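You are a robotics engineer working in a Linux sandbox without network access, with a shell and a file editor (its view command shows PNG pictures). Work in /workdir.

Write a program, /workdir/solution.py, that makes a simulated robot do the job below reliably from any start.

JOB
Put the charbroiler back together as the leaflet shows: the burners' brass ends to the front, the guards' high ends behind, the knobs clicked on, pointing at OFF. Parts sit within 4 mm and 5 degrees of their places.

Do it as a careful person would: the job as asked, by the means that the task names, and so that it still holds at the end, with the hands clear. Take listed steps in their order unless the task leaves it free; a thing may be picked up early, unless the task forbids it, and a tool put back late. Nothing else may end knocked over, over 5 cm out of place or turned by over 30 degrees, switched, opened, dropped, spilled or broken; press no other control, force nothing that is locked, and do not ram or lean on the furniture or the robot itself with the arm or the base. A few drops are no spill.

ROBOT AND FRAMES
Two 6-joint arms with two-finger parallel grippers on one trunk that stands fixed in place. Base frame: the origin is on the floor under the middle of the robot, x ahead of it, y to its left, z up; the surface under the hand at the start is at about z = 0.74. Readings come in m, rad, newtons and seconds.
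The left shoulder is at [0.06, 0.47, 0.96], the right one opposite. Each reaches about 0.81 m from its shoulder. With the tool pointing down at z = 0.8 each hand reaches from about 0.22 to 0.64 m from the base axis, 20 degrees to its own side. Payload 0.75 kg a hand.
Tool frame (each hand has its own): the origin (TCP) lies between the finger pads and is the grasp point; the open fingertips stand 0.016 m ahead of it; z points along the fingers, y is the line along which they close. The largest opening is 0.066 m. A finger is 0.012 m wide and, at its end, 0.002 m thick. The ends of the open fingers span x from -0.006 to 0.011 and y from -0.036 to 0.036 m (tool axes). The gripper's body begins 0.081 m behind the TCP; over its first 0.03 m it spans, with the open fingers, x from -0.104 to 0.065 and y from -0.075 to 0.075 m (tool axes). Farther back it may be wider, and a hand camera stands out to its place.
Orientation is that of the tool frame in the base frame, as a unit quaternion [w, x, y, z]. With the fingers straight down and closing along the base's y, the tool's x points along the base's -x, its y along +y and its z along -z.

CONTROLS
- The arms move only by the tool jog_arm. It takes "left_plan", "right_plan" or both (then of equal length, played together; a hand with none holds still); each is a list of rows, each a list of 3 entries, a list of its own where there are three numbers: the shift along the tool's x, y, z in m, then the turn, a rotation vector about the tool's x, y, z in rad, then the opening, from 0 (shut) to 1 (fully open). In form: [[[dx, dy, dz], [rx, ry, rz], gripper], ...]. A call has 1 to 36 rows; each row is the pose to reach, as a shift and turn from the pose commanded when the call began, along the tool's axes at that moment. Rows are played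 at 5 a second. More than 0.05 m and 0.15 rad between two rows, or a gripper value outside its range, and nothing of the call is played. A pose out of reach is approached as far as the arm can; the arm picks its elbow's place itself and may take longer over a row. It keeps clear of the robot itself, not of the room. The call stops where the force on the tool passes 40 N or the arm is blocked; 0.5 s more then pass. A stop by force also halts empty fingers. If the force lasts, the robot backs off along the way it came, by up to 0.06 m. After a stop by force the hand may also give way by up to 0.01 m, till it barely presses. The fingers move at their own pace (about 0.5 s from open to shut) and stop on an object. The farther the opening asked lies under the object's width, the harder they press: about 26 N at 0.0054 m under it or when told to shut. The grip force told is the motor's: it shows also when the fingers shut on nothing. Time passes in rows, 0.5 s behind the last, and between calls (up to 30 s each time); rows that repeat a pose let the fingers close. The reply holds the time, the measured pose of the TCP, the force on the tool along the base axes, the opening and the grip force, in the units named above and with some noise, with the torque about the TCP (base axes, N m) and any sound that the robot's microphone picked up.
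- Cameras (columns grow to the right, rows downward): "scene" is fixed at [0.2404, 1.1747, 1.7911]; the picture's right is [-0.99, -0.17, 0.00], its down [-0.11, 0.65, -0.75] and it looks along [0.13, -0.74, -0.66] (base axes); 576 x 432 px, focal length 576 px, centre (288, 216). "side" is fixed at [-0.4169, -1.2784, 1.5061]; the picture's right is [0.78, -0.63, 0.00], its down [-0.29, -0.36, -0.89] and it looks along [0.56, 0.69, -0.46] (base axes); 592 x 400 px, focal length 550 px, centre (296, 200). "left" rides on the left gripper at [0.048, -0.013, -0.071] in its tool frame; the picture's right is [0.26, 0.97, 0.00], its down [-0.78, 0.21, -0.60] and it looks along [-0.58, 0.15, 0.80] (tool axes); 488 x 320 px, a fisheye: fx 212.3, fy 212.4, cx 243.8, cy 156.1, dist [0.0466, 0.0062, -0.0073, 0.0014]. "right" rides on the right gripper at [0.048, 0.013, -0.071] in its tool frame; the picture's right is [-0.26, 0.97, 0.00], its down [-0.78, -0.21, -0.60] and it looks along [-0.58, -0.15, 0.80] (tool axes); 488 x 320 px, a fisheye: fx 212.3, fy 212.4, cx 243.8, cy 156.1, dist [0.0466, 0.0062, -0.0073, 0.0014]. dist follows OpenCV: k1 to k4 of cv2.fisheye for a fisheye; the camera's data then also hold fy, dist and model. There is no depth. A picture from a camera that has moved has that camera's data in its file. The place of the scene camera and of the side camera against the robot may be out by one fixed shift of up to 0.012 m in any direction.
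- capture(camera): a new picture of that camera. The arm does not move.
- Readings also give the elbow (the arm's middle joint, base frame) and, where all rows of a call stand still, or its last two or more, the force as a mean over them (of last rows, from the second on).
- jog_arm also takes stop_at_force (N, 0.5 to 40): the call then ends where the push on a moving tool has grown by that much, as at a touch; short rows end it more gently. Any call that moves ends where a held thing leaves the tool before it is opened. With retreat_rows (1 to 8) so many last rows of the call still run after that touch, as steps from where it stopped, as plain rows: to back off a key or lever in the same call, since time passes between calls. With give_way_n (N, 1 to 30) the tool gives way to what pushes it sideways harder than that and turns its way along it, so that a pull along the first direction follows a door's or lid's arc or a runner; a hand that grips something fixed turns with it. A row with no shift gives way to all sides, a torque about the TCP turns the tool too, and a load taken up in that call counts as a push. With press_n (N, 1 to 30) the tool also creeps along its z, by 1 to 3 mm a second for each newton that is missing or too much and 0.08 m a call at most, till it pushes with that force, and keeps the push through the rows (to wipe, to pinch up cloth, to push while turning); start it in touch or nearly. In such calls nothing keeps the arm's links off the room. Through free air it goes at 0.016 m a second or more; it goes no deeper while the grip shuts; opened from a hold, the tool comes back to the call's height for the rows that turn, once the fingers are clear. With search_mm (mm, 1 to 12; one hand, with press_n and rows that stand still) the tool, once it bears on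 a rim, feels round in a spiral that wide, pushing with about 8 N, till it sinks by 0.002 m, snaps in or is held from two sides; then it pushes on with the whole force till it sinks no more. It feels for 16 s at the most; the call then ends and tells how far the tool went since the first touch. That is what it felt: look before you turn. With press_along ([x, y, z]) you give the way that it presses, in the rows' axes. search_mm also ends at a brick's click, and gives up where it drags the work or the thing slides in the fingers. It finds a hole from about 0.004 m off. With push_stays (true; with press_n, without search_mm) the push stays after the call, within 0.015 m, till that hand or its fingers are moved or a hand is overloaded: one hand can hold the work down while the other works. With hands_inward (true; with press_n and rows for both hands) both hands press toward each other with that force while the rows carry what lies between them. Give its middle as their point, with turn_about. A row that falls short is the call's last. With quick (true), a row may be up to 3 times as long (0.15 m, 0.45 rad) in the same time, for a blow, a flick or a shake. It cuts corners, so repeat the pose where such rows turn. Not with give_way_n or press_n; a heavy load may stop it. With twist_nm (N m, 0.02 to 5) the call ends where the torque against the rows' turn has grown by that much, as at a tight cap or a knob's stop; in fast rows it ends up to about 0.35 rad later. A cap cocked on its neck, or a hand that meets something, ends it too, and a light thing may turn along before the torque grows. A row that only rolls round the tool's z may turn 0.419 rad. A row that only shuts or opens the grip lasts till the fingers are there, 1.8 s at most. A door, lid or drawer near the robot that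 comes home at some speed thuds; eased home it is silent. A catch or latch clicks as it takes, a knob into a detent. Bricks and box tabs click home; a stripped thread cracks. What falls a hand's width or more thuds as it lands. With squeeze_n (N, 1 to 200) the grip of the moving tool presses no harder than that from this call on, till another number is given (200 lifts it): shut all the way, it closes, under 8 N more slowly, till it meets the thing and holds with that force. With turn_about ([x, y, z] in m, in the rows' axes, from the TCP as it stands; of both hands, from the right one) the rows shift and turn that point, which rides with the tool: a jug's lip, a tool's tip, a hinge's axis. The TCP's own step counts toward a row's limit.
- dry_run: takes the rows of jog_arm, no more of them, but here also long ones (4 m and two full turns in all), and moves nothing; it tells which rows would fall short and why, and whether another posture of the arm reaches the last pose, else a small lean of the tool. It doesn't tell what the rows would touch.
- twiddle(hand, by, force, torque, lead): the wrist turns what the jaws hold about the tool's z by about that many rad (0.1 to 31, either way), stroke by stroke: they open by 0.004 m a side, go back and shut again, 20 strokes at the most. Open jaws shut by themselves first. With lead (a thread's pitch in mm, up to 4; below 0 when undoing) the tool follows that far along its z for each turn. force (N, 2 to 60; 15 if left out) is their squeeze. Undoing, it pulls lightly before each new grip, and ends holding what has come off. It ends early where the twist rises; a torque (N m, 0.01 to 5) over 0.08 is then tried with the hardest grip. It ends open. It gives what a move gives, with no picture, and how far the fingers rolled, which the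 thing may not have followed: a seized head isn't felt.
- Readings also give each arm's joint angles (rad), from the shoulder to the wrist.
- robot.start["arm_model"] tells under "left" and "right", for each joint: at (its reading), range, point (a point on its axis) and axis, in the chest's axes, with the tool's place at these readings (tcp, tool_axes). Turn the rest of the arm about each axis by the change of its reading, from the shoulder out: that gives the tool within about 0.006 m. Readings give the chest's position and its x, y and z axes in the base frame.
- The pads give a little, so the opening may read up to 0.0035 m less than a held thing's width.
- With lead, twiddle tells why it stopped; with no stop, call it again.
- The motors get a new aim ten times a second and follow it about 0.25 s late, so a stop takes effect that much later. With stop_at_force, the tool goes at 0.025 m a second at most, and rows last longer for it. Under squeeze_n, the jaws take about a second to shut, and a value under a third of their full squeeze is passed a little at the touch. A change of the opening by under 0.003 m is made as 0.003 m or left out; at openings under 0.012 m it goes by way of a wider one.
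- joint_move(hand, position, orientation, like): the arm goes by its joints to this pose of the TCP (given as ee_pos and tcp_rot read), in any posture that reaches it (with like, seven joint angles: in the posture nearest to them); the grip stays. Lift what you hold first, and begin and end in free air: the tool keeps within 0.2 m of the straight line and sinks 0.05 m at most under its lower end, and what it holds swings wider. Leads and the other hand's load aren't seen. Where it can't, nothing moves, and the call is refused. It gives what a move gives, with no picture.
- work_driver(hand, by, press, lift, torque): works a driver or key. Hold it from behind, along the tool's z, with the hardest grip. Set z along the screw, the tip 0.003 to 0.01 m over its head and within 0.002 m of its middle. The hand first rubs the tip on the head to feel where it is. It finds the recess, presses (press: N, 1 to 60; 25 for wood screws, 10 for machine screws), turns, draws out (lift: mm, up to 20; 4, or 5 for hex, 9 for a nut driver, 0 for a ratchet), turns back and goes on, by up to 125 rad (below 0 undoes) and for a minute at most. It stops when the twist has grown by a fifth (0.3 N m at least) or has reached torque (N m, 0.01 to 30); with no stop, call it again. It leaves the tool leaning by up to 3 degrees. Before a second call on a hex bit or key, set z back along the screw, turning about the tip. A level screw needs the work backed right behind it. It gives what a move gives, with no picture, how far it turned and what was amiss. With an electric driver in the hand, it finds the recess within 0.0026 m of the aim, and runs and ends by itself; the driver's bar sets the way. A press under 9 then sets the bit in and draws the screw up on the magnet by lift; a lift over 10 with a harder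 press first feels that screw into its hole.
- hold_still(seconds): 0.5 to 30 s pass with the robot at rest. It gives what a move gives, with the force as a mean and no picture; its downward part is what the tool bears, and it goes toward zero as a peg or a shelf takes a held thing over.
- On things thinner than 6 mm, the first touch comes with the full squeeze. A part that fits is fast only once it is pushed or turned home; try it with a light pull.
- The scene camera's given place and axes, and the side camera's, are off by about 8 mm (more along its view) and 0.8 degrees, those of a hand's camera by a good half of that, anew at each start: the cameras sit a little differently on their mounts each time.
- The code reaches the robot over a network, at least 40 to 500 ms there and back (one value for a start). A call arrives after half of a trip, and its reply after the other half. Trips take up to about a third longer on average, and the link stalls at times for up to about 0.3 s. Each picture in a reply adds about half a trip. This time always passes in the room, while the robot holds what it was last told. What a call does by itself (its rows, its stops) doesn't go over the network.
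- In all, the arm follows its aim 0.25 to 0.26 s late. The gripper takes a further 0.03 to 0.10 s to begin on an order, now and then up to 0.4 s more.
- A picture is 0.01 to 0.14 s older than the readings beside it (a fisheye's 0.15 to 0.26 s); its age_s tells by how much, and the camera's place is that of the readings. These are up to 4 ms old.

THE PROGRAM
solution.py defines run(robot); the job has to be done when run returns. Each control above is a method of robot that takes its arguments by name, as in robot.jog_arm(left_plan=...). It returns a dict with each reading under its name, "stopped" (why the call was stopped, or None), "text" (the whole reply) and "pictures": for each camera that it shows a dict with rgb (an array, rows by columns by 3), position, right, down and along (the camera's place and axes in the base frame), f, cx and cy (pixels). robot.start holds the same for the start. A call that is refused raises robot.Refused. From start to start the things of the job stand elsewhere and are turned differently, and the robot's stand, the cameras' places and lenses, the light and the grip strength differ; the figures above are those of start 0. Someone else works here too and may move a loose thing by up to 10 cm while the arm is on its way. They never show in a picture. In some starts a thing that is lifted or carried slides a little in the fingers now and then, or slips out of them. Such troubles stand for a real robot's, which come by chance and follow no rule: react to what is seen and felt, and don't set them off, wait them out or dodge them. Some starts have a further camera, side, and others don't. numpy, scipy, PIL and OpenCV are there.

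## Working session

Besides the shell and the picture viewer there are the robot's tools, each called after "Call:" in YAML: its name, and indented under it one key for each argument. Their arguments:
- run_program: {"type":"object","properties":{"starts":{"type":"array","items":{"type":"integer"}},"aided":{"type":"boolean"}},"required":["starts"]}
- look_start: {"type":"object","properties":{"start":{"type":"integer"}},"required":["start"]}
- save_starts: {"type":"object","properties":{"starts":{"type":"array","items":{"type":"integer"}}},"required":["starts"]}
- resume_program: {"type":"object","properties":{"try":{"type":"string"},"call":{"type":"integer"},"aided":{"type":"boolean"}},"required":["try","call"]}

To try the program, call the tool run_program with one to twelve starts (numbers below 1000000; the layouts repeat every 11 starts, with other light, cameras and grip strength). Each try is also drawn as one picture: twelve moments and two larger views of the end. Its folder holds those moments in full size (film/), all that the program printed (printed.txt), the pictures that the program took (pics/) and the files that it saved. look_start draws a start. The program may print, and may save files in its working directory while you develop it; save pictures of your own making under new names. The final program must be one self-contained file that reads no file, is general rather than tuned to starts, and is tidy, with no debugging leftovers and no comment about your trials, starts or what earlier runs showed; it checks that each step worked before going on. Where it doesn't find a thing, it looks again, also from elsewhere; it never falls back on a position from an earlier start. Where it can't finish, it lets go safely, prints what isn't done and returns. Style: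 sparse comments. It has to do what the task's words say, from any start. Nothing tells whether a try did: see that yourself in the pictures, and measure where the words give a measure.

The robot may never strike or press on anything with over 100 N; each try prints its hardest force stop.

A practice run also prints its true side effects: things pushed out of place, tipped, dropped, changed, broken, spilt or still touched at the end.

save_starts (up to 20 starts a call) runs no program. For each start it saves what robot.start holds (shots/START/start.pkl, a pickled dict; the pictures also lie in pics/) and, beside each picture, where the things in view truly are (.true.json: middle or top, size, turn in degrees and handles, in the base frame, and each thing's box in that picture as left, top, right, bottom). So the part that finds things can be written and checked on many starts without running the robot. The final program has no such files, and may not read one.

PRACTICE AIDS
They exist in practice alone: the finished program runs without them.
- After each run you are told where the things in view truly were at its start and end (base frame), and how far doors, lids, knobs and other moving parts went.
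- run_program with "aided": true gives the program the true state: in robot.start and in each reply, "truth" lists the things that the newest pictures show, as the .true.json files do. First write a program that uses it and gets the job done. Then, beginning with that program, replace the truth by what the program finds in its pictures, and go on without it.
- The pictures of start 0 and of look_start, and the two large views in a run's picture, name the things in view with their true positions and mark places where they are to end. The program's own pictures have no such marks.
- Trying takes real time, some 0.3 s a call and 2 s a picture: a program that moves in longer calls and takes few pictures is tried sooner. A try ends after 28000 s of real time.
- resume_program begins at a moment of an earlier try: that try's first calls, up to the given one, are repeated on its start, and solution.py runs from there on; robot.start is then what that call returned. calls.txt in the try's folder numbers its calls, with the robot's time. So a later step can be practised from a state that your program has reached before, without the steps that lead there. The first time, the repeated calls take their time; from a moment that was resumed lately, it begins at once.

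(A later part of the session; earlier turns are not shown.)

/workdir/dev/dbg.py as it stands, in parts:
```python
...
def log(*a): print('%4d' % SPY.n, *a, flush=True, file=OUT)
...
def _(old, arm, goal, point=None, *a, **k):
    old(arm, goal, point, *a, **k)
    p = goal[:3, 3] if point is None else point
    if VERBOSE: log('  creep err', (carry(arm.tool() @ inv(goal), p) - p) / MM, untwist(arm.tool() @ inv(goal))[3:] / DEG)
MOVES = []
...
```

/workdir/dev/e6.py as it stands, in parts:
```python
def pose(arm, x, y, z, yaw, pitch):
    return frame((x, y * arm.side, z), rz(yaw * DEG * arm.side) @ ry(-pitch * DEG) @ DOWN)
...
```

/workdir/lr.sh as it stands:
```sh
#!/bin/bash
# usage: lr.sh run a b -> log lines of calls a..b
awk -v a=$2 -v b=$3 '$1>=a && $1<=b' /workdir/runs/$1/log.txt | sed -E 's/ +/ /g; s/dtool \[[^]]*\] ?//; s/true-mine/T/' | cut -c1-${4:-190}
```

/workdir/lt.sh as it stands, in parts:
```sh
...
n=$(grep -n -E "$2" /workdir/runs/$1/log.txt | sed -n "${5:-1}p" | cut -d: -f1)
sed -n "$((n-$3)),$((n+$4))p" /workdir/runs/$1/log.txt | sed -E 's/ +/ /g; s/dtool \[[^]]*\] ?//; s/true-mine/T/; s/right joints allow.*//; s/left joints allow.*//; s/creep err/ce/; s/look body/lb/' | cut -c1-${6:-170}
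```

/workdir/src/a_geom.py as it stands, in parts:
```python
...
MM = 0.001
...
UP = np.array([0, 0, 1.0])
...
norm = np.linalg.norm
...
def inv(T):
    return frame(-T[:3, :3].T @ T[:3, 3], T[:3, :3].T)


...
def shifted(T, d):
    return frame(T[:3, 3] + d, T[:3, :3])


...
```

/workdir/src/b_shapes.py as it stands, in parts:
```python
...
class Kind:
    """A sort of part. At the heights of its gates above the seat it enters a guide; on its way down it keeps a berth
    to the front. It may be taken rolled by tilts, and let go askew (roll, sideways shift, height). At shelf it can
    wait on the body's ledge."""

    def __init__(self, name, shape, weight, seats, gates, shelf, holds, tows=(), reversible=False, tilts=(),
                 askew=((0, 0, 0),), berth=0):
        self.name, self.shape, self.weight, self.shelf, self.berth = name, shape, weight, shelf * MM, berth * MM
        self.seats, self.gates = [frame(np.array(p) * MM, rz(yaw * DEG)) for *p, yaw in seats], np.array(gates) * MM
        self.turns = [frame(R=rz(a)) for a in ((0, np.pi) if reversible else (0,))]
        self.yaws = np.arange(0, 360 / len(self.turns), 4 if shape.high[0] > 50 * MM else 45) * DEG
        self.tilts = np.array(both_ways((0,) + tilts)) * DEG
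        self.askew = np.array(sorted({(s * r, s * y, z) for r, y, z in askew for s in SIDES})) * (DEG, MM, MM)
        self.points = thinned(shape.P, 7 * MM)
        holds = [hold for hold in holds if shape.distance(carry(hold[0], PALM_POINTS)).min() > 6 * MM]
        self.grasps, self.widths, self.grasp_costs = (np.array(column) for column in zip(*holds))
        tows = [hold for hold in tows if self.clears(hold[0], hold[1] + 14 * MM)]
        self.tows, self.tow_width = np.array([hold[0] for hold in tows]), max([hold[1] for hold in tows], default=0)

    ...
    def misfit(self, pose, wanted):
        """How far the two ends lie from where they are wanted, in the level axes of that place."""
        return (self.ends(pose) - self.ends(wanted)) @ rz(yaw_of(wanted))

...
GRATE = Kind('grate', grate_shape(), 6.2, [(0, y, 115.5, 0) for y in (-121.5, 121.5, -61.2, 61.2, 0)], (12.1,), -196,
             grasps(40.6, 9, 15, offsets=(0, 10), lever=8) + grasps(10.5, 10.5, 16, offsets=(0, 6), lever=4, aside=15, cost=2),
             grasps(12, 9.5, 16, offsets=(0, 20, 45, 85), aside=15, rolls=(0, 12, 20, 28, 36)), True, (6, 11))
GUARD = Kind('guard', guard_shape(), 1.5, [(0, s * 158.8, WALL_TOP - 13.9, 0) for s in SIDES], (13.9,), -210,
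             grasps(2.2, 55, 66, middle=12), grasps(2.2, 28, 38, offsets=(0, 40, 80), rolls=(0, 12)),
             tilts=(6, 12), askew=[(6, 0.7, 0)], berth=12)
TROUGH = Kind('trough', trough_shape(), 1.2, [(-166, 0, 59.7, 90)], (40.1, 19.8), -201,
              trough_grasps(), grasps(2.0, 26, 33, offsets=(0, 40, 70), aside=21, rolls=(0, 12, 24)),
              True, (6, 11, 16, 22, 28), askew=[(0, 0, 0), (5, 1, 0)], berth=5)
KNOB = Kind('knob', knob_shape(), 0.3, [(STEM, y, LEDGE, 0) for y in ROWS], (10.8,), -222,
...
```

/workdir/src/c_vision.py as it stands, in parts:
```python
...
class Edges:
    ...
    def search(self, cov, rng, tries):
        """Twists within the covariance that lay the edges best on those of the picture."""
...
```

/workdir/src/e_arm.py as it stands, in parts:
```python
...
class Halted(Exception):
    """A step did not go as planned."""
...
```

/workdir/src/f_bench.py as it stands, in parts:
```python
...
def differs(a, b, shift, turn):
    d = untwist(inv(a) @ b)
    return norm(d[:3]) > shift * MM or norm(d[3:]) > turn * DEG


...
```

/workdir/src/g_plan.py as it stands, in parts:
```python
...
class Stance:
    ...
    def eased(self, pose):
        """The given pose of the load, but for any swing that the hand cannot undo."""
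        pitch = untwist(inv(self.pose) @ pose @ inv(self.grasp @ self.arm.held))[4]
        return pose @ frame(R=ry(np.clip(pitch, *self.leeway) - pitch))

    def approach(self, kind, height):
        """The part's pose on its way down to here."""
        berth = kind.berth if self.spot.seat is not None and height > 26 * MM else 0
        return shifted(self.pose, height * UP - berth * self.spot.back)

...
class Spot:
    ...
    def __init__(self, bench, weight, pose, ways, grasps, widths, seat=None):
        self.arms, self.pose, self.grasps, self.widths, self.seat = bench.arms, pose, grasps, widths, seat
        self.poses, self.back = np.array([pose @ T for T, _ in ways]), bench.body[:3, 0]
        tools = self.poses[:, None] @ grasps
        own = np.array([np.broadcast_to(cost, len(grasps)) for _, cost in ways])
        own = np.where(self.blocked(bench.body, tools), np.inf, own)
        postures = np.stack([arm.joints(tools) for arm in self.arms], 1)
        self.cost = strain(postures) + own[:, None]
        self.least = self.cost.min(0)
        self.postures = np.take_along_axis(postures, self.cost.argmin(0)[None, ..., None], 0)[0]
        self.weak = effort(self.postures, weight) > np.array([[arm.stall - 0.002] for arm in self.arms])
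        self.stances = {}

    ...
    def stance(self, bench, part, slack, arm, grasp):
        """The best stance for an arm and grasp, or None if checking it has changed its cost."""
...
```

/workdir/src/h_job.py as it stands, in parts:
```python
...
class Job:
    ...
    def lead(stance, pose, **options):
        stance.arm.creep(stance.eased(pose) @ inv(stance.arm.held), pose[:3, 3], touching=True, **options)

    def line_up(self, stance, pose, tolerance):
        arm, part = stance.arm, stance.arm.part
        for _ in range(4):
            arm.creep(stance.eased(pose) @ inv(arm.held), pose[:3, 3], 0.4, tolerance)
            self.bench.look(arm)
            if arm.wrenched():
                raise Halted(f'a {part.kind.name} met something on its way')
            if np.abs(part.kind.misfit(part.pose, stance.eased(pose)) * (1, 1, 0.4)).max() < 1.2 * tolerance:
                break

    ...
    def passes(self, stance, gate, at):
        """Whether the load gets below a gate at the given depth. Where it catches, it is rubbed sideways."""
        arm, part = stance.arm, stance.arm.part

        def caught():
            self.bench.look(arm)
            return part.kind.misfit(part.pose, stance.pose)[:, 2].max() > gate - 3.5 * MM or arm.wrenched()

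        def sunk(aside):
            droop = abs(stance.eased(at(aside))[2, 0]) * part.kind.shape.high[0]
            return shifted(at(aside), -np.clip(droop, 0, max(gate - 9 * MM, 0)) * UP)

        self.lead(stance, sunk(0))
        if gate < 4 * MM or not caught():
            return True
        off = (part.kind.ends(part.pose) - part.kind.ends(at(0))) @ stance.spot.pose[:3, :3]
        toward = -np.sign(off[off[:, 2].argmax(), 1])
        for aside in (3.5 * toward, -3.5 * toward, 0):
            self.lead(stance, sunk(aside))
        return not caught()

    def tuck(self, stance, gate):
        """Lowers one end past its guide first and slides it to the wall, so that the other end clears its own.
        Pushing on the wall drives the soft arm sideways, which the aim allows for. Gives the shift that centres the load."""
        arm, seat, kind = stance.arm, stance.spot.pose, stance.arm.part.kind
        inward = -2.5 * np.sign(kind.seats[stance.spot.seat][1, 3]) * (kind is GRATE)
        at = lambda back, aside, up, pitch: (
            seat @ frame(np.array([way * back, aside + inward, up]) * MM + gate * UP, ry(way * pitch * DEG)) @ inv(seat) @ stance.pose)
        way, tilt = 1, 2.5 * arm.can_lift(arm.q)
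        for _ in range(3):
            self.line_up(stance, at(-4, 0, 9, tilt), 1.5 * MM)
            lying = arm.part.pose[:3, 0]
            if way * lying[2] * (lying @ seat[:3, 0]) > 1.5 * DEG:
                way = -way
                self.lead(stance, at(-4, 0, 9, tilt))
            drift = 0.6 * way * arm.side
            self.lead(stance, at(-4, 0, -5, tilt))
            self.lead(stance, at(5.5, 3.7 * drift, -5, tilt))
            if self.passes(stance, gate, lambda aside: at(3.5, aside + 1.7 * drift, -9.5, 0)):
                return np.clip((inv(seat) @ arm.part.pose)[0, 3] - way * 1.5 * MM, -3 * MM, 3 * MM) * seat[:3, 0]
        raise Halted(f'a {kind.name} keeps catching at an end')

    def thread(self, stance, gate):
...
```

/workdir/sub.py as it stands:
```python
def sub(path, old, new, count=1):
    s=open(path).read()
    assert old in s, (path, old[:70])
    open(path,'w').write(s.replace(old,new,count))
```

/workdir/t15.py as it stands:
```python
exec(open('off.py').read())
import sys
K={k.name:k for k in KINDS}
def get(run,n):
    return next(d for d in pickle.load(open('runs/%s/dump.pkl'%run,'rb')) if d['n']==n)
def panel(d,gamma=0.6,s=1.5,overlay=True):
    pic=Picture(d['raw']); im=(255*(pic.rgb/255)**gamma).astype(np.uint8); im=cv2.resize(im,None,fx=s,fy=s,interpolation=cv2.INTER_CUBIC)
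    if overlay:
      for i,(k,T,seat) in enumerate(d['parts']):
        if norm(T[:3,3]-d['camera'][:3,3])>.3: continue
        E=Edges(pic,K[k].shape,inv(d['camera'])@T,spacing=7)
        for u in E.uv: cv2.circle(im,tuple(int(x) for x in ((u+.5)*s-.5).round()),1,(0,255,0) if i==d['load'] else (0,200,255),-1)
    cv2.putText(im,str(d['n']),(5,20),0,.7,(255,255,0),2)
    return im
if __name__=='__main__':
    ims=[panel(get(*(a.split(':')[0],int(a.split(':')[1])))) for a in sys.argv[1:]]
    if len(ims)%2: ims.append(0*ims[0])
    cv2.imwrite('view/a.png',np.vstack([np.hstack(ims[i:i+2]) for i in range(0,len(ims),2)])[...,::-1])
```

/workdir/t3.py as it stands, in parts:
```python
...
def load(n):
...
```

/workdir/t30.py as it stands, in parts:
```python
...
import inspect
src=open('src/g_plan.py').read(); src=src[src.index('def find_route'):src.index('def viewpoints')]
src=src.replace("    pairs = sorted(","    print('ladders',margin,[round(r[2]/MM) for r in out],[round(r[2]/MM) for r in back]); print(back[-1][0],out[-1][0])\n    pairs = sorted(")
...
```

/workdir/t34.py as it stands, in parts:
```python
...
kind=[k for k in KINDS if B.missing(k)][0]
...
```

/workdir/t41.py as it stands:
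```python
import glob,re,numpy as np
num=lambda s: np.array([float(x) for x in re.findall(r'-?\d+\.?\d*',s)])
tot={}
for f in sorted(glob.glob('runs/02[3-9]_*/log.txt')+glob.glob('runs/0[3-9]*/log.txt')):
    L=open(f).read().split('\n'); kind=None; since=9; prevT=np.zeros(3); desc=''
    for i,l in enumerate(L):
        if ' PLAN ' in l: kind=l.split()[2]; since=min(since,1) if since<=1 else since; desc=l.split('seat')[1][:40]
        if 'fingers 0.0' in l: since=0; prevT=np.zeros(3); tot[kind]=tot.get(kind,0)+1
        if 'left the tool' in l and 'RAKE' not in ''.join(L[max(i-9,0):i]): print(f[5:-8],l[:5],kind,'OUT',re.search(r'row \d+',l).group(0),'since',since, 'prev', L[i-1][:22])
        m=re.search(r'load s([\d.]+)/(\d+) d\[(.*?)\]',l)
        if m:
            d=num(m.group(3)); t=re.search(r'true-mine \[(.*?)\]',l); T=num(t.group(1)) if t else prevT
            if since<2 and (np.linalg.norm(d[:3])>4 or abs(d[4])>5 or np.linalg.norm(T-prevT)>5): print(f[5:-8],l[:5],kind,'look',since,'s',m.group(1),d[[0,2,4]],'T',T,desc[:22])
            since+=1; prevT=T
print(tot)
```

View /workdir/view/a.png

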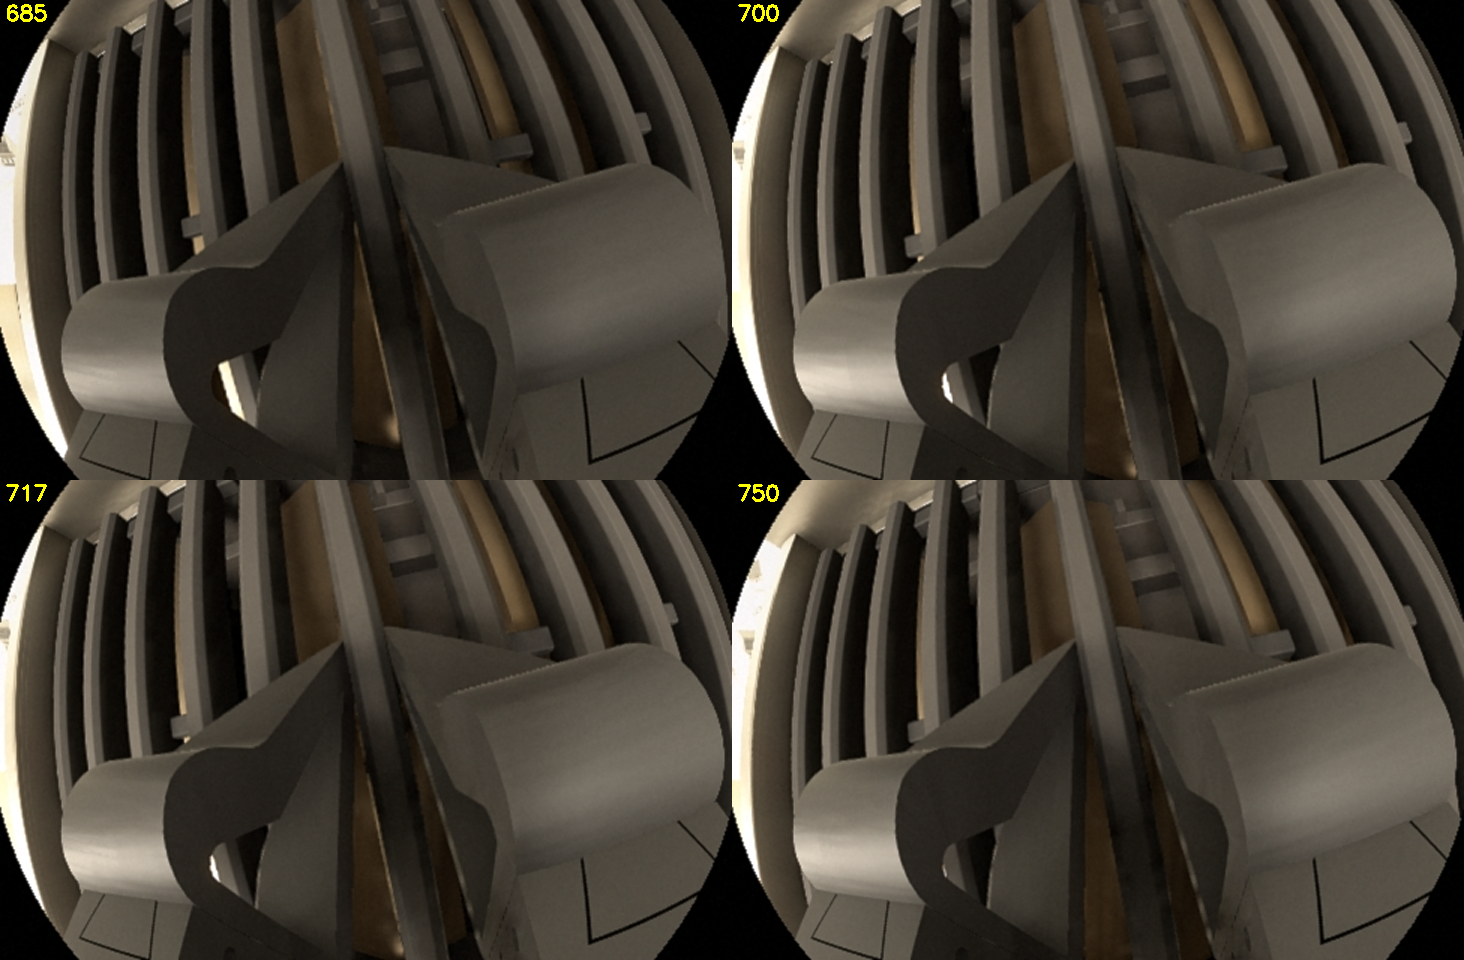

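```bash
cd /workdir && python3 t15.py 029_start41:378 029_start41:381 029_start41:386 029_start41:415; cat > t42.py <<'EOF'
import pickle,sys,numpy as np
D=pickle.load(open('runs/%s/dump.pkl'%sys.argv[1],'rb'))
for d in D:
    if int(sys.argv[2])<=d['n']<=int(sys.argv[3]) and d['load'] is not None:
        k,T,_=d['parts'][d['load']]; p=(d['W']@T)[:3,3]
        c=[t for t in d['truth'] or [] if k in t['name']]
        if c:
            t=min(c,key=lambda t:np.linalg.norm(np.array(t['centre'])-p))
            print(d['n'],'op %.1f'%(d['opening']*1e3),'pitch %.1f roll %.1f'%tuple(np.degrees(np.arcsin(T[2,:2]))),t['centre'],t['size'],t['yaw'],t['foot_top_z'])
EOF
python3 t42.py 029_start41 375 410
```

```text
378 op 10.8 pitch -0.2 roll 11.4 [0.281, -0.293, 0.804] [0.058, 0.244, 0.024] 164.0 [0.785, 0.822]
381 op 10.8 pitch 0.3 roll 0.6 [0.568, -0.093, 0.911] [0.058, 0.244, 0.024] -90.0 [0.898, 0.924]
386 op 10.8 pitch 10.4 roll 0.0 [0.564, -0.087, 0.886] [0.058, 0.244, 0.024] -90.0 [0.851, 0.92]
391 op 10.8 pitch 11.2 roll 0.5 [0.564, -0.085, 0.886] [0.058, 0.244, 0.024] -91.0 [0.85, 0.923]
396 op 10.8 pitch 11.4 roll 0.1 [0.564, -0.085, 0.886] [0.058, 0.244, 0.024] -90.0 [0.85, 0.923]
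401 op 10.8 pitch 11.7 roll -0.1 [0.564, -0.086, 0.887] [0.058, 0.244, 0.024] -90.0 [0.85, 0.924]
405 op 10.8 pitch 4.5 roll -0.8 [0.561, -0.086, 0.871] [0.058, 0.244, 0.024] -90.0 [0.848, 0.894]
409 op 10.8 pitch 3.5 roll -0.5 [0.561, -0.089, 0.871] [0.058, 0.244, 0.024] -90.0 [0.848, 0.893]
```

View /workdir/view/a.png

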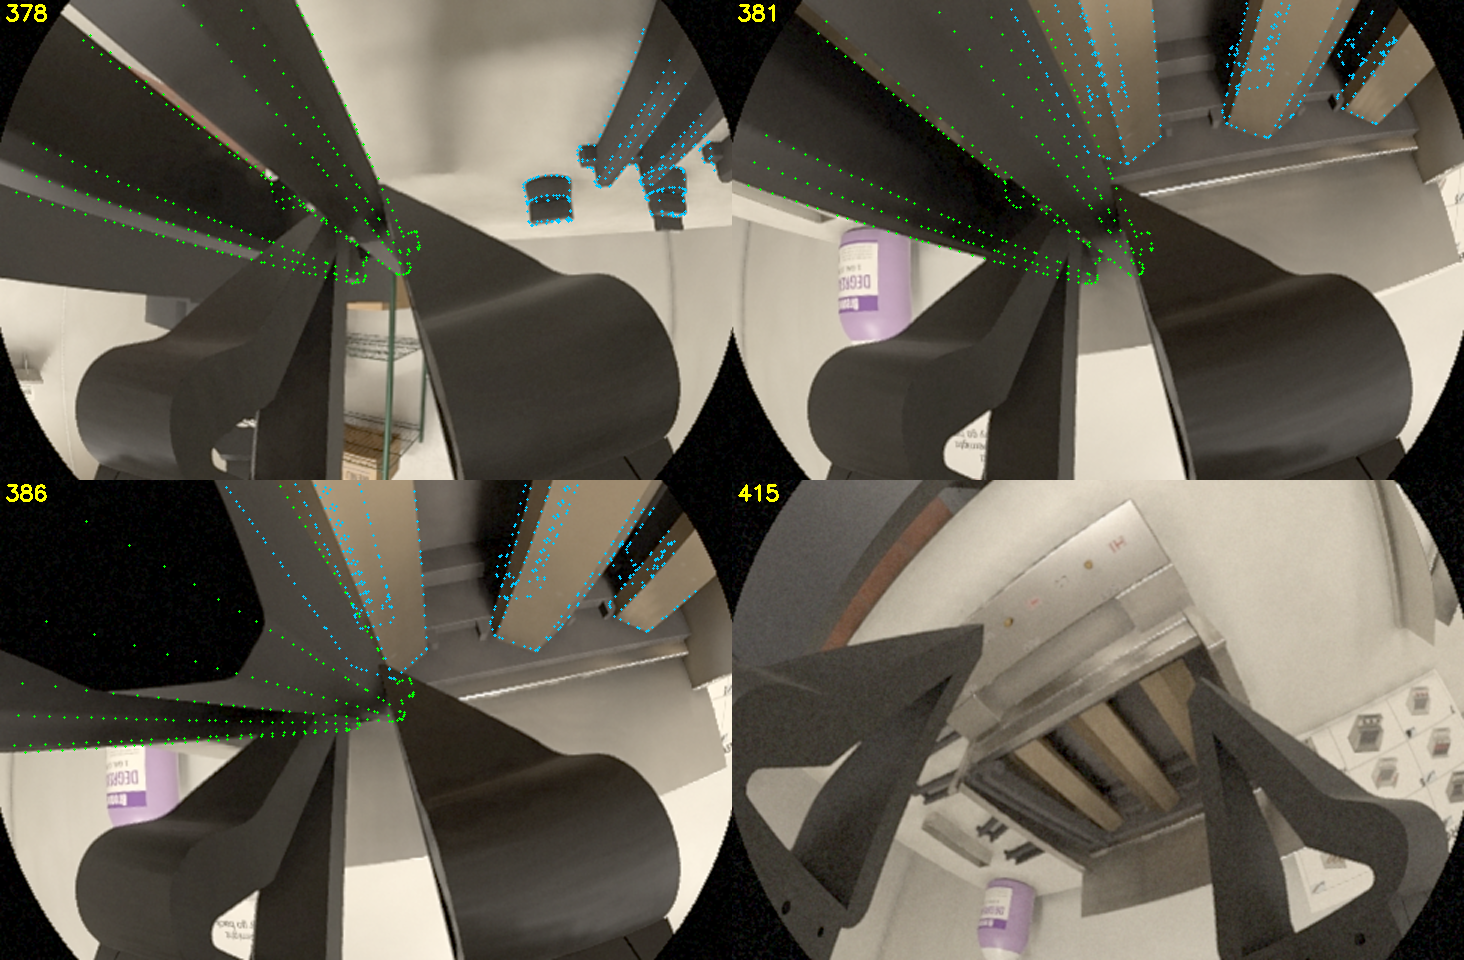

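```bash
cd /workdir
cat > e1.py <<'EOF'
from sub import sub
sub('src/b_shapes.py', '''it keeps a berth
    to the front.''', '''it keeps a berth
    to the front and to the middle.''')
sub('src/b_shapes.py', "askew=((0, 0, 0),), berth=0):\n        self.name, self.shape, self.weight, self.shelf, self.berth = name, shape, weight, shelf * MM, berth * MM",
 "askew=((0, 0, 0),), berth=(0, 0)):\n        self.name, self.shape, self.weight, self.shelf = name, shape, weight, shelf * MM\n        self.berths = [-np.array([berth[0], berth[1] * np.sign(y), 0]) * MM for _, y, _, _ in seats]")
sub('src/b_shapes.py', "rolls=(0, 12, 20, 28, 36)), True, (6, 11))", "rolls=(0, 12, 20, 28, 36)),\n             True, (6, 11), berth=(0, 9))")
sub('src/b_shapes.py', "berth=12)", "berth=(12, 0))")
sub('src/b_shapes.py', "berth=5)", "berth=(5, 0))")
sub('src/g_plan.py', '''        berth = kind.berth if self.spot.seat is not None and height > 26 * MM else 0
        return shifted(self.pose, height * UP - berth * self.spot.back)''', '''        berth = self.spot.axes @ kind.berths[self.spot.seat] if self.spot.seat is not None and height > 26 * MM else 0
        return shifted(self.pose, height * UP + berth)''')
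sub('src/g_plan.py', "self.poses, self.back = np.array([pose @ T for T, _ in ways]), bench.body[:3, 0]", "self.poses, self.axes = np.array([pose @ T for T, _ in ways]), bench.body[:3, :3]")
sub('src/h_job.py', '''            if np.abs(part.kind.misfit(part.pose, stance.eased(pose))''', '''            if differs(stance.eased(pose), pose, 1, 8):
                raise Halted(f'a {part.kind.name} has swung in the fingers')
            if np.abs(part.kind.misfit(part.pose, stance.eased(pose))''')
sub('src/h_job.py', '''        toward = -np.sign(off[off[:, 2].argmax(), 1])
        for aside in (3.5 * toward, -3.5 * toward, 0):
            self.lead(stance, sunk(aside))
        return not caught()
''', '''        toward, relief = -np.sign(off[off[:, 2].argmax(), 1]), max((part.pose - sunk(0))[2, 3] - 2.5 * MM, 0)
        for aside in (6 * toward, -5 * toward):
            self.lead(stance, shifted(sunk(aside), relief * UP))
            if part.pose[2, 3] < sunk(0)[2, 3] + relief + MM:
                break
        self.lead(stance, sunk(0))
        return not caught()
''')
sub('src/h_job.py', "inward = -2.5 * np.sign(kind.seats[stance.spot.seat][1, 3]) * (kind is GRATE)", "inward = 3.5 * np.sign(kind.berths[stance.spot.seat][1])")
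sub('src/h_job.py', '''        for _ in range(3):
            self.line_up(stance, at(-4, 0, 9, tilt), 1.5 * MM)''', '''        for push in (4, 5.5, 7):
            self.line_up(stance, at(-4, 0, 9, tilt), 1.5 * MM)''')
sub('src/h_job.py', '''            drift = 0.6 * way * arm.side
            self.lead(stance, at(-4, 0, -5, tilt))
            self.lead(stance, at(5.5, 3.7 * drift, -5, tilt))
            if self.passes(stance, gate, lambda aside: at(3.5, aside + 1.7 * drift, -9.5, 0)):
''', '''            self.lead(stance, at(-4, 0, -5, tilt))
            self.lead(stance, at(push, 0.8 * (push - 1.5) * way * arm.side, -5, tilt))
            back = np.clip(way * (inv(seat) @ arm.part.pose)[0, 3] / MM + 0.5, push - 4.5, push - 1.5)
            self.lead(stance, at(back, 0, -5, tilt), upright=0.4, tolerance=1.5 * MM)
            if self.passes(stance, gate, lambda aside: at(back, aside, -9.5, 0)):
''')
EOF
PYTHONPATH=. python3 e1.py; ./build.sh dev/dbg.py; cat t19.py t35.py; cat src/d_search.py | sed -n 1,101p | grep -n "def \|\"\"\""
```

```text
2289 solution.py
exec(open('t3.py').read().split("if __name__")[0])
def restore(run,why,k=0,n=None):
    D=pickle.load(open('runs/%s/snaps.pkl'%run,'rb')); S=[s for s in D['snaps'] if s['why']==why and (n is None or s['n']>=n)][k]
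    r=Fake(); r.start=D['start']; B=Bench(r); B.body,B.far,B.wide=S['body'],S['far'],S['wide']
    for name,T,seat,level,home in S['parts']:
        p=Part(K[name],T); p.seat,p.level,p.home=seat,level,home; B.parts.append(p)
    for a,d,l in zip(B.arms,S['arms'],S['loads']): a.__dict__.update(d); a.part=None if l is None else B.parts[l]; a.play.weight=a.part.kind.weight if a.part else 0
    return B,S
def parts_room(B,arm,q):
    tool,fingers=arm.tool(q),np.vstack(fingers_at(arm.opening))
    G=[carry(tool,fingers),carry(tool,PALM_POINTS),arm.forearm(q)]+([carry(tool@arm.held,arm.part.kind.points)] if arm.part else [])
    return np.array([[B.bounds(P),B.gap(P,arm.part,.1)] for P in G]).ravel()/MM
if __name__=='__main__':
    np.set_printoptions(precision=2,suppress=True,linewidth=200)
    B,S=restore(sys.argv[1],'route'); arm=B.arms[HANDS.index(S['hand'])]
    for q in (arm.q,S['goal']):
        tool=arm.tool(q)
        for height in np.arange(0,9)*30*MM:
            raised = shifted(tool, height * UP)
            wrist = raised[:3, 3] - HAND * raised[:3, 2] - arm.shoulder
            rung = arm.joints(shifted(raised, -unit(wrist) * max(norm(wrist) - 0.585, 0)))
            print(rung,arm.tool(rung)[:3,3],parts_room(B,arm,rung).round())
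# false positives of search_heaps: remove a far part of each kind
exec(open('t34.py').read().split("old=list")[0].replace("if len(sys.argv)>4","if 0"))
near=np.array(eval(os.environ['N']))
B.search_table(views)
allp=list(B.parts)
for kind in KINDS:
    far=max((p for p in allp if p.kind is kind),key=lambda p:norm(p.pose[:3,3]-near))
    B.parts=[p for p in allp if p is not far]; n=len(B.parts); t=time.time()
    B.search_heaps(views,kind,near)
    print(kind.name,'removed',far.pose[:3,3]/MM,'%.0fs'%(time.time()-t),[(p.pose[:3,3]/MM,round(yaw_of(p.pose)/DEG), round(B.support(p,views,spread(1.5,.8))[0],2)) for p in B.parts[n:]])
6:    """Pictures laid onto level planes, where edges at a plane's height agree from all views."""
8:    def __init__(self, views, x, y, cell=2 * MM):
14:    def keep_to_table(self):
21:    def blank(self, P):
26:    def level(self, z):
27:        """Edge direction (doubled angle, two layers), darkness and warmth of colour at a height."""
46:    def scores(self, pattern, yaw, base):
62:    def find(self, shape, yaws, count, base=TABLE):
63:        """The likeliest level poses of a shape, best first."""
79:def top_pattern(shape):
80:    """What marks a shape from above: (point, direction across the edge, layer, weight)."""
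```

```bash
cd /workdir && ./lr.sh 029_start45 114 150 150 | sed 's/look body/lb/; s/creep err/ce/; s/load s//' | grep -v " ce "; python3 t42.py 029_start45 120 140; python3 - <<'EOF'
import pickle
for r,a,b in (('029_start43',785,800),('027_start38',712,724)):
    print([(d['n'],round(d['opening']*1e3,1)) for d in pickle.load(open('/workdir/runs/%s/dump.pkl'%r,'rb')) if a<=d['n']<=b])
EOF
grep -h "fingers 0.0 -> [0-4]\.[0-9] " runs/02[5-9]*/log.txt | awk '{print $5}' | sort | uniq -c | tr '\n' ' '; grep -h "RAKE radiant" -A12 runs/02[0-9]*/log.txt | grep "fingers 0.0 -> [0-4]" | head -3; python3 t15.py 029_start45:122 029_start45:128
```

```text
 114 lb n313 s0.63 
 114 measure burner True n203 s0.52 d [-9. -0.1 0. 0. 0. -0.1] T [-44.6 -0.4 0. ] yaw 0.5
 114 PLAN burner [356. 257. 740.] cost 6.5 2.0s seat 1 l p-24 r-7 o-1 w24 t0 z0 op7.0 h50 | l p-24 r-7 o-1 w24 t0 z0 op5.0 h50 | r p-21 r26 o-0 w24 t0
 117 lb n313 s0.64 
 117 measure burner True n195 s0.54 d [0.2 0.1 0. 0. 0. 0.1] T [-44.7 -0.5 0. ] yaw 0.4
 119 lb n276 s0.61 
 119 measure burner True n200 s0.50 d [-0.4 -0.3 0. 0. 0. 0.1] T [-44.4 -0.1 0. ] yaw 0.3
 125 fingers 0.0 -> 23.0 F25 moved [-0.2 0.2 0.3 -0.2 0.1 0.1]
 128 lb n230 s0.57 | 0.26/12 d[ 2.5 -0.2 0.9 -1.9 12.6 1.1] true: none near
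 128 PLAN burner [357. 261. 788.] cost 6.1 1.5s seat 1 l p-36 r-9 o-3 w24 t0 z0 op5.0 h50 | r p-21 r26 o-0 w24 t0 z0 op2.5 h50 | r p-21 r26 o-0 w24 t0
 130 lb n470 s0.56 | 0.22/12 d[ 0. -0. 0. 0. 0. 0.] | x3.4 y2.2,0.6 z46.9,48.0 T [-47.3 -0.4 -2.9] yaw -2.5
 133 lb n241 s0.61 | 0.21/12 d[ 0. -0. 0. 0. 0. 0.] | x-1.0 y0.5,-0.3 z12.1,10.5 T [-47.1 -1. -0.8] yaw -1.8
 138 lb n630 s0.59 
 138 measure burner True n172 s0.54 d [-3.7 -1.3 0. 0. 0. -1.4] T [-45.2 -0.5 0.5] yaw 0.4
 138 PLAN burner [315. -75. 820.] cost 3.5 1.2s seat 1 r p-21 r26 o-0 w24 t0 z0 op2.5 h50 | r p-21 r26 o-0 w24 t0 z0 op7.0 h46
 142 lb n435 s0.64 
 142 measure burner True n179 s0.50 d [-8.2 0.1 0. 0. 0. 0.2] T [-37. -0.5 0.5] yaw 0.2
 142 PLAN burner [315. -83. 820.] cost 3.6 1.2s seat 1 r p-21 r26 o-0 w24 t0 z0 op2.5 h50 | r p-21 r26 o-0 w24 t0 z0 op7.0 h46
 145 lb n475 s0.62 
 145 measure burner True n170 s0.62 d [-17.8 -0.2 0. 0. 0. -0.1] T [-19.3 -0.4 0.5] yaw 0.3
 145 PLAN burner [ 314. -101. 820.] cost 3.9 1.5s seat 1 r p-22 r20 o-12 w24 t0 z0 op3.5 h50 | r p-22 r20 o-12 w24 t0 z6 op5.0 h40
 148 lb n564 s0.64 
 148 measure burner True n182 s0.78 d [-18.1 -0.2 0. 0. 0. 0.1] T [-1.2 -0.3 0.5] yaw 0.3
 148 PLAN burner [ 314. -119. 820.] cost 3.9 1.5s seat 1 r p-22 r20 o-12 w24 t0 z0 op3.5 h50 | r p-22 r20 o-12 w24 t0 z6 op5.0 h40
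128 op 22.4 pitch 12.8 roll -2.0 [0.346, 0.215, 0.791] [0.024, 0.2, 0.024] -8.0 [0.752, 0.829]
130 op 22.4 pitch 0.3 roll 0.3 [0.308, -0.113, 0.876] [0.024, 0.2, 0.024] -3.0 [0.849, 0.902]
133 op 22.4 pitch -0.5 roll -0.2 [0.31, -0.117, 0.842] [0.024, 0.2, 0.024] -2.0 [0.82, 0.863]
[(787, 2.6), (791, 2.4), (799, 65.8)]
[(722, 66.0), (724, 66.0)]
     11 0.0       4 2.3      13 2.4      15 2.5      25 2.6       3 2.7       1 3.2  357 fingers 0.0 -> 0.0 F21 moved [-1.  -1.6 -0.2  0.3 -0.3 -0.1]Traceback (most recent call last):
  File "/workdir/t15.py", line 16, in <module>
    ims=[panel(get(*(a.split(':')[0],int(a.split(':')[1])))) for a in sys.argv[1:]]
               ~~~^^^^^^^^^^^^^^^^^^^^^^^^^^^^^^^^^^^^^^^^^
  File "/workdir/t15.py", line 5, in get
    return next(d for d in pickle.load(open('runs/%s/dump.pkl'%run,'rb')) if d['n']==n)
StopIteration
```

```bash
cd /workdir && ./lr.sh 029_start45 100 114 170 | sed 's/look body/lb/; s/creep err/ce/; s/load s//' | grep -v " ce "; python3 t15.py 029_start45:114 029_start45:119; cat > t43.py <<'EOF'
# all measures whose result is far from the truth
import glob,re,numpy as np
num=lambda s: np.array([float(x) for x in re.findall(r'-?\d+\.?\d*',s)])
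n=0
for f in sorted(glob.glob('runs/02[6-9]_*/log.txt')+glob.glob('runs/0[3-9]*/log.txt')):
    for l in open(f):
        m=re.search(r'(\d+) measure (\w+) True (n\d+ s[\d.]+).*true-mine \[(.*?)\]',l)
        if m:
            n+=1; T=num(m.group(4))
            if np.abs(T).max()>6: print(f[5:-8],m.group(1),m.group(2),m.group(3),T, end=' | ')
print(n)
EOF
python3 t43.py
```

```text
 102 lb n860 s0.55 
 102 measure burner True n299 s0.47 d [ 1.2 0. -2.3 0.2 -1.2 -0.1] T [-1.3 0.7 3. ] yaw 0.1
 104 lb n805 s0.56 
 104 measure burner True n209 s0.49 d [ 0.5 -1.3 -0.7 -3.2 -0.5 0.2] T [-0.7 1.4 1.4] yaw -0.2
 104 SITS burner [ 0.5 -1.3 0. 0. 0. 0.2] T [-0.8 2. 0.7] yaw -0.2
 104 PLAN burner [349. 280. 740.] cost 6.5 2.2s seat 1 l p-24 r-7 o-1 w24 t0 z0 op7.0 h50 | l p-24 r-7 o-1 w24 t0 z0 op5.0 h50 | r p-21 r26 o-0 w24 t0 z0 op2.5 h50 | r p-
 108 lb n344 s0.63 
 108 measure burner True n229 s0.44 d [-4.8 -8.8 0. 0. 0. -0.2] true: none near
 108 PLAN burner [358. 275. 740.] cost 6.5 2.0s seat 1 l p-24 r-7 o-1 w24 t0 z0 op7.0 h50 | l p-24 r-7 o-1 w24 t0 z0 op5.0 h50 | r p-21 r26 o-0 w24 t0 z0 op2.5 h50 | r p-
 111 lb n315 s0.63 
 111 measure burner True n203 s0.45 d [-8.9 0.6 0. 0. 0. 0.2] T [-53.5 -0.5 0. ] yaw 0.4
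 111 PLAN burner [356. 266. 740.] cost 6.5 2.1s seat 1 l p-24 r-7 o-1 w24 t0 z0 op7.0 h50 | l p-24 r-7 o-1 w24 t0 z0 op5.0 h50 | r p-21 r26 o-0 w24 t0 z0 op2.5 h50 | r p-
 114 lb n313 s0.63 
 114 measure burner True n203 s0.52 d [-9. -0.1 0. 0. 0. -0.1] T [-44.6 -0.4 0. ] yaw 0.5
 114 PLAN burner [356. 257. 740.] cost 6.5 2.0s seat 1 l p-24 r-7 o-1 w24 t0 z0 op7.0 h50 | l p-24 r-7 o-1 w24 t0 z0 op5.0 h50 | r p-21 r26 o-0 w24 t0 z0 op2.5 h50 | r p-
026_start29 455 radiant n259 s0.71 [-24.5  -0.3  -0.4] | 028_start36 831 trough n291 s0.53 [-1.5  5.1 -8.7] | 028_start37 675 guard n443 s0.47 [-9.8  0.6  0.4] | 028_start37 679 guard n216 s0.62 [-9.5 -0.3  0.4] | 028_start37 681 guard n231 s0.59 [-9.   0.2  0.4] | 029_start35 956 guard n237 s0.55 [-8.3  0.8  0.4] | 029_start35 959 guard n238 s0.54 [-7.8  1.   0.4] | 029_start35 961 guard n244 s0.53 [-8.6  0.8  0.4] | 029_start35 978 guard n233 s0.49 [-15.1   0.7   0.4] | 029_start35 981 guard n244 s0.50 [-14.6   0.6   0.4] | 029_start35 983 guard n254 s0.54 [-15.1   0.7   0.4] | 029_start40 356 radiant n338 s0.44 [-9.7 13.9 -0.4] | 029_start42 908 knob n180 s0.69 [49.3  9.6  1.2] | 029_start42 912 knob n175 s0.62 [49.1 10.7  1.2] | 029_start42 914 knob n184 s0.61 [49.2 10.6  1.2] | 029_start45 111 burner n203 s0.45 [-53.5  -0.5   0. ] | 029_start45 114 burner n203 s0.52 [-44.6  -0.4   0. ] | 029_start45 117 burner n195 s0.54 [-44.7  -0.5   0. ] | 029_start45 119 burner n200 s0.50 [-44.4  -0.1   0. ] | 029_start45 138 burner n172 s0.54 [-45.2  -0.5   0.5] | 029_start45 142 burner n179 s0.50 [-37.   -0.5   0.5] | 029_start45 145 burner n170 s0.62 [-19.3  -0.4   0.5] | 1198
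```

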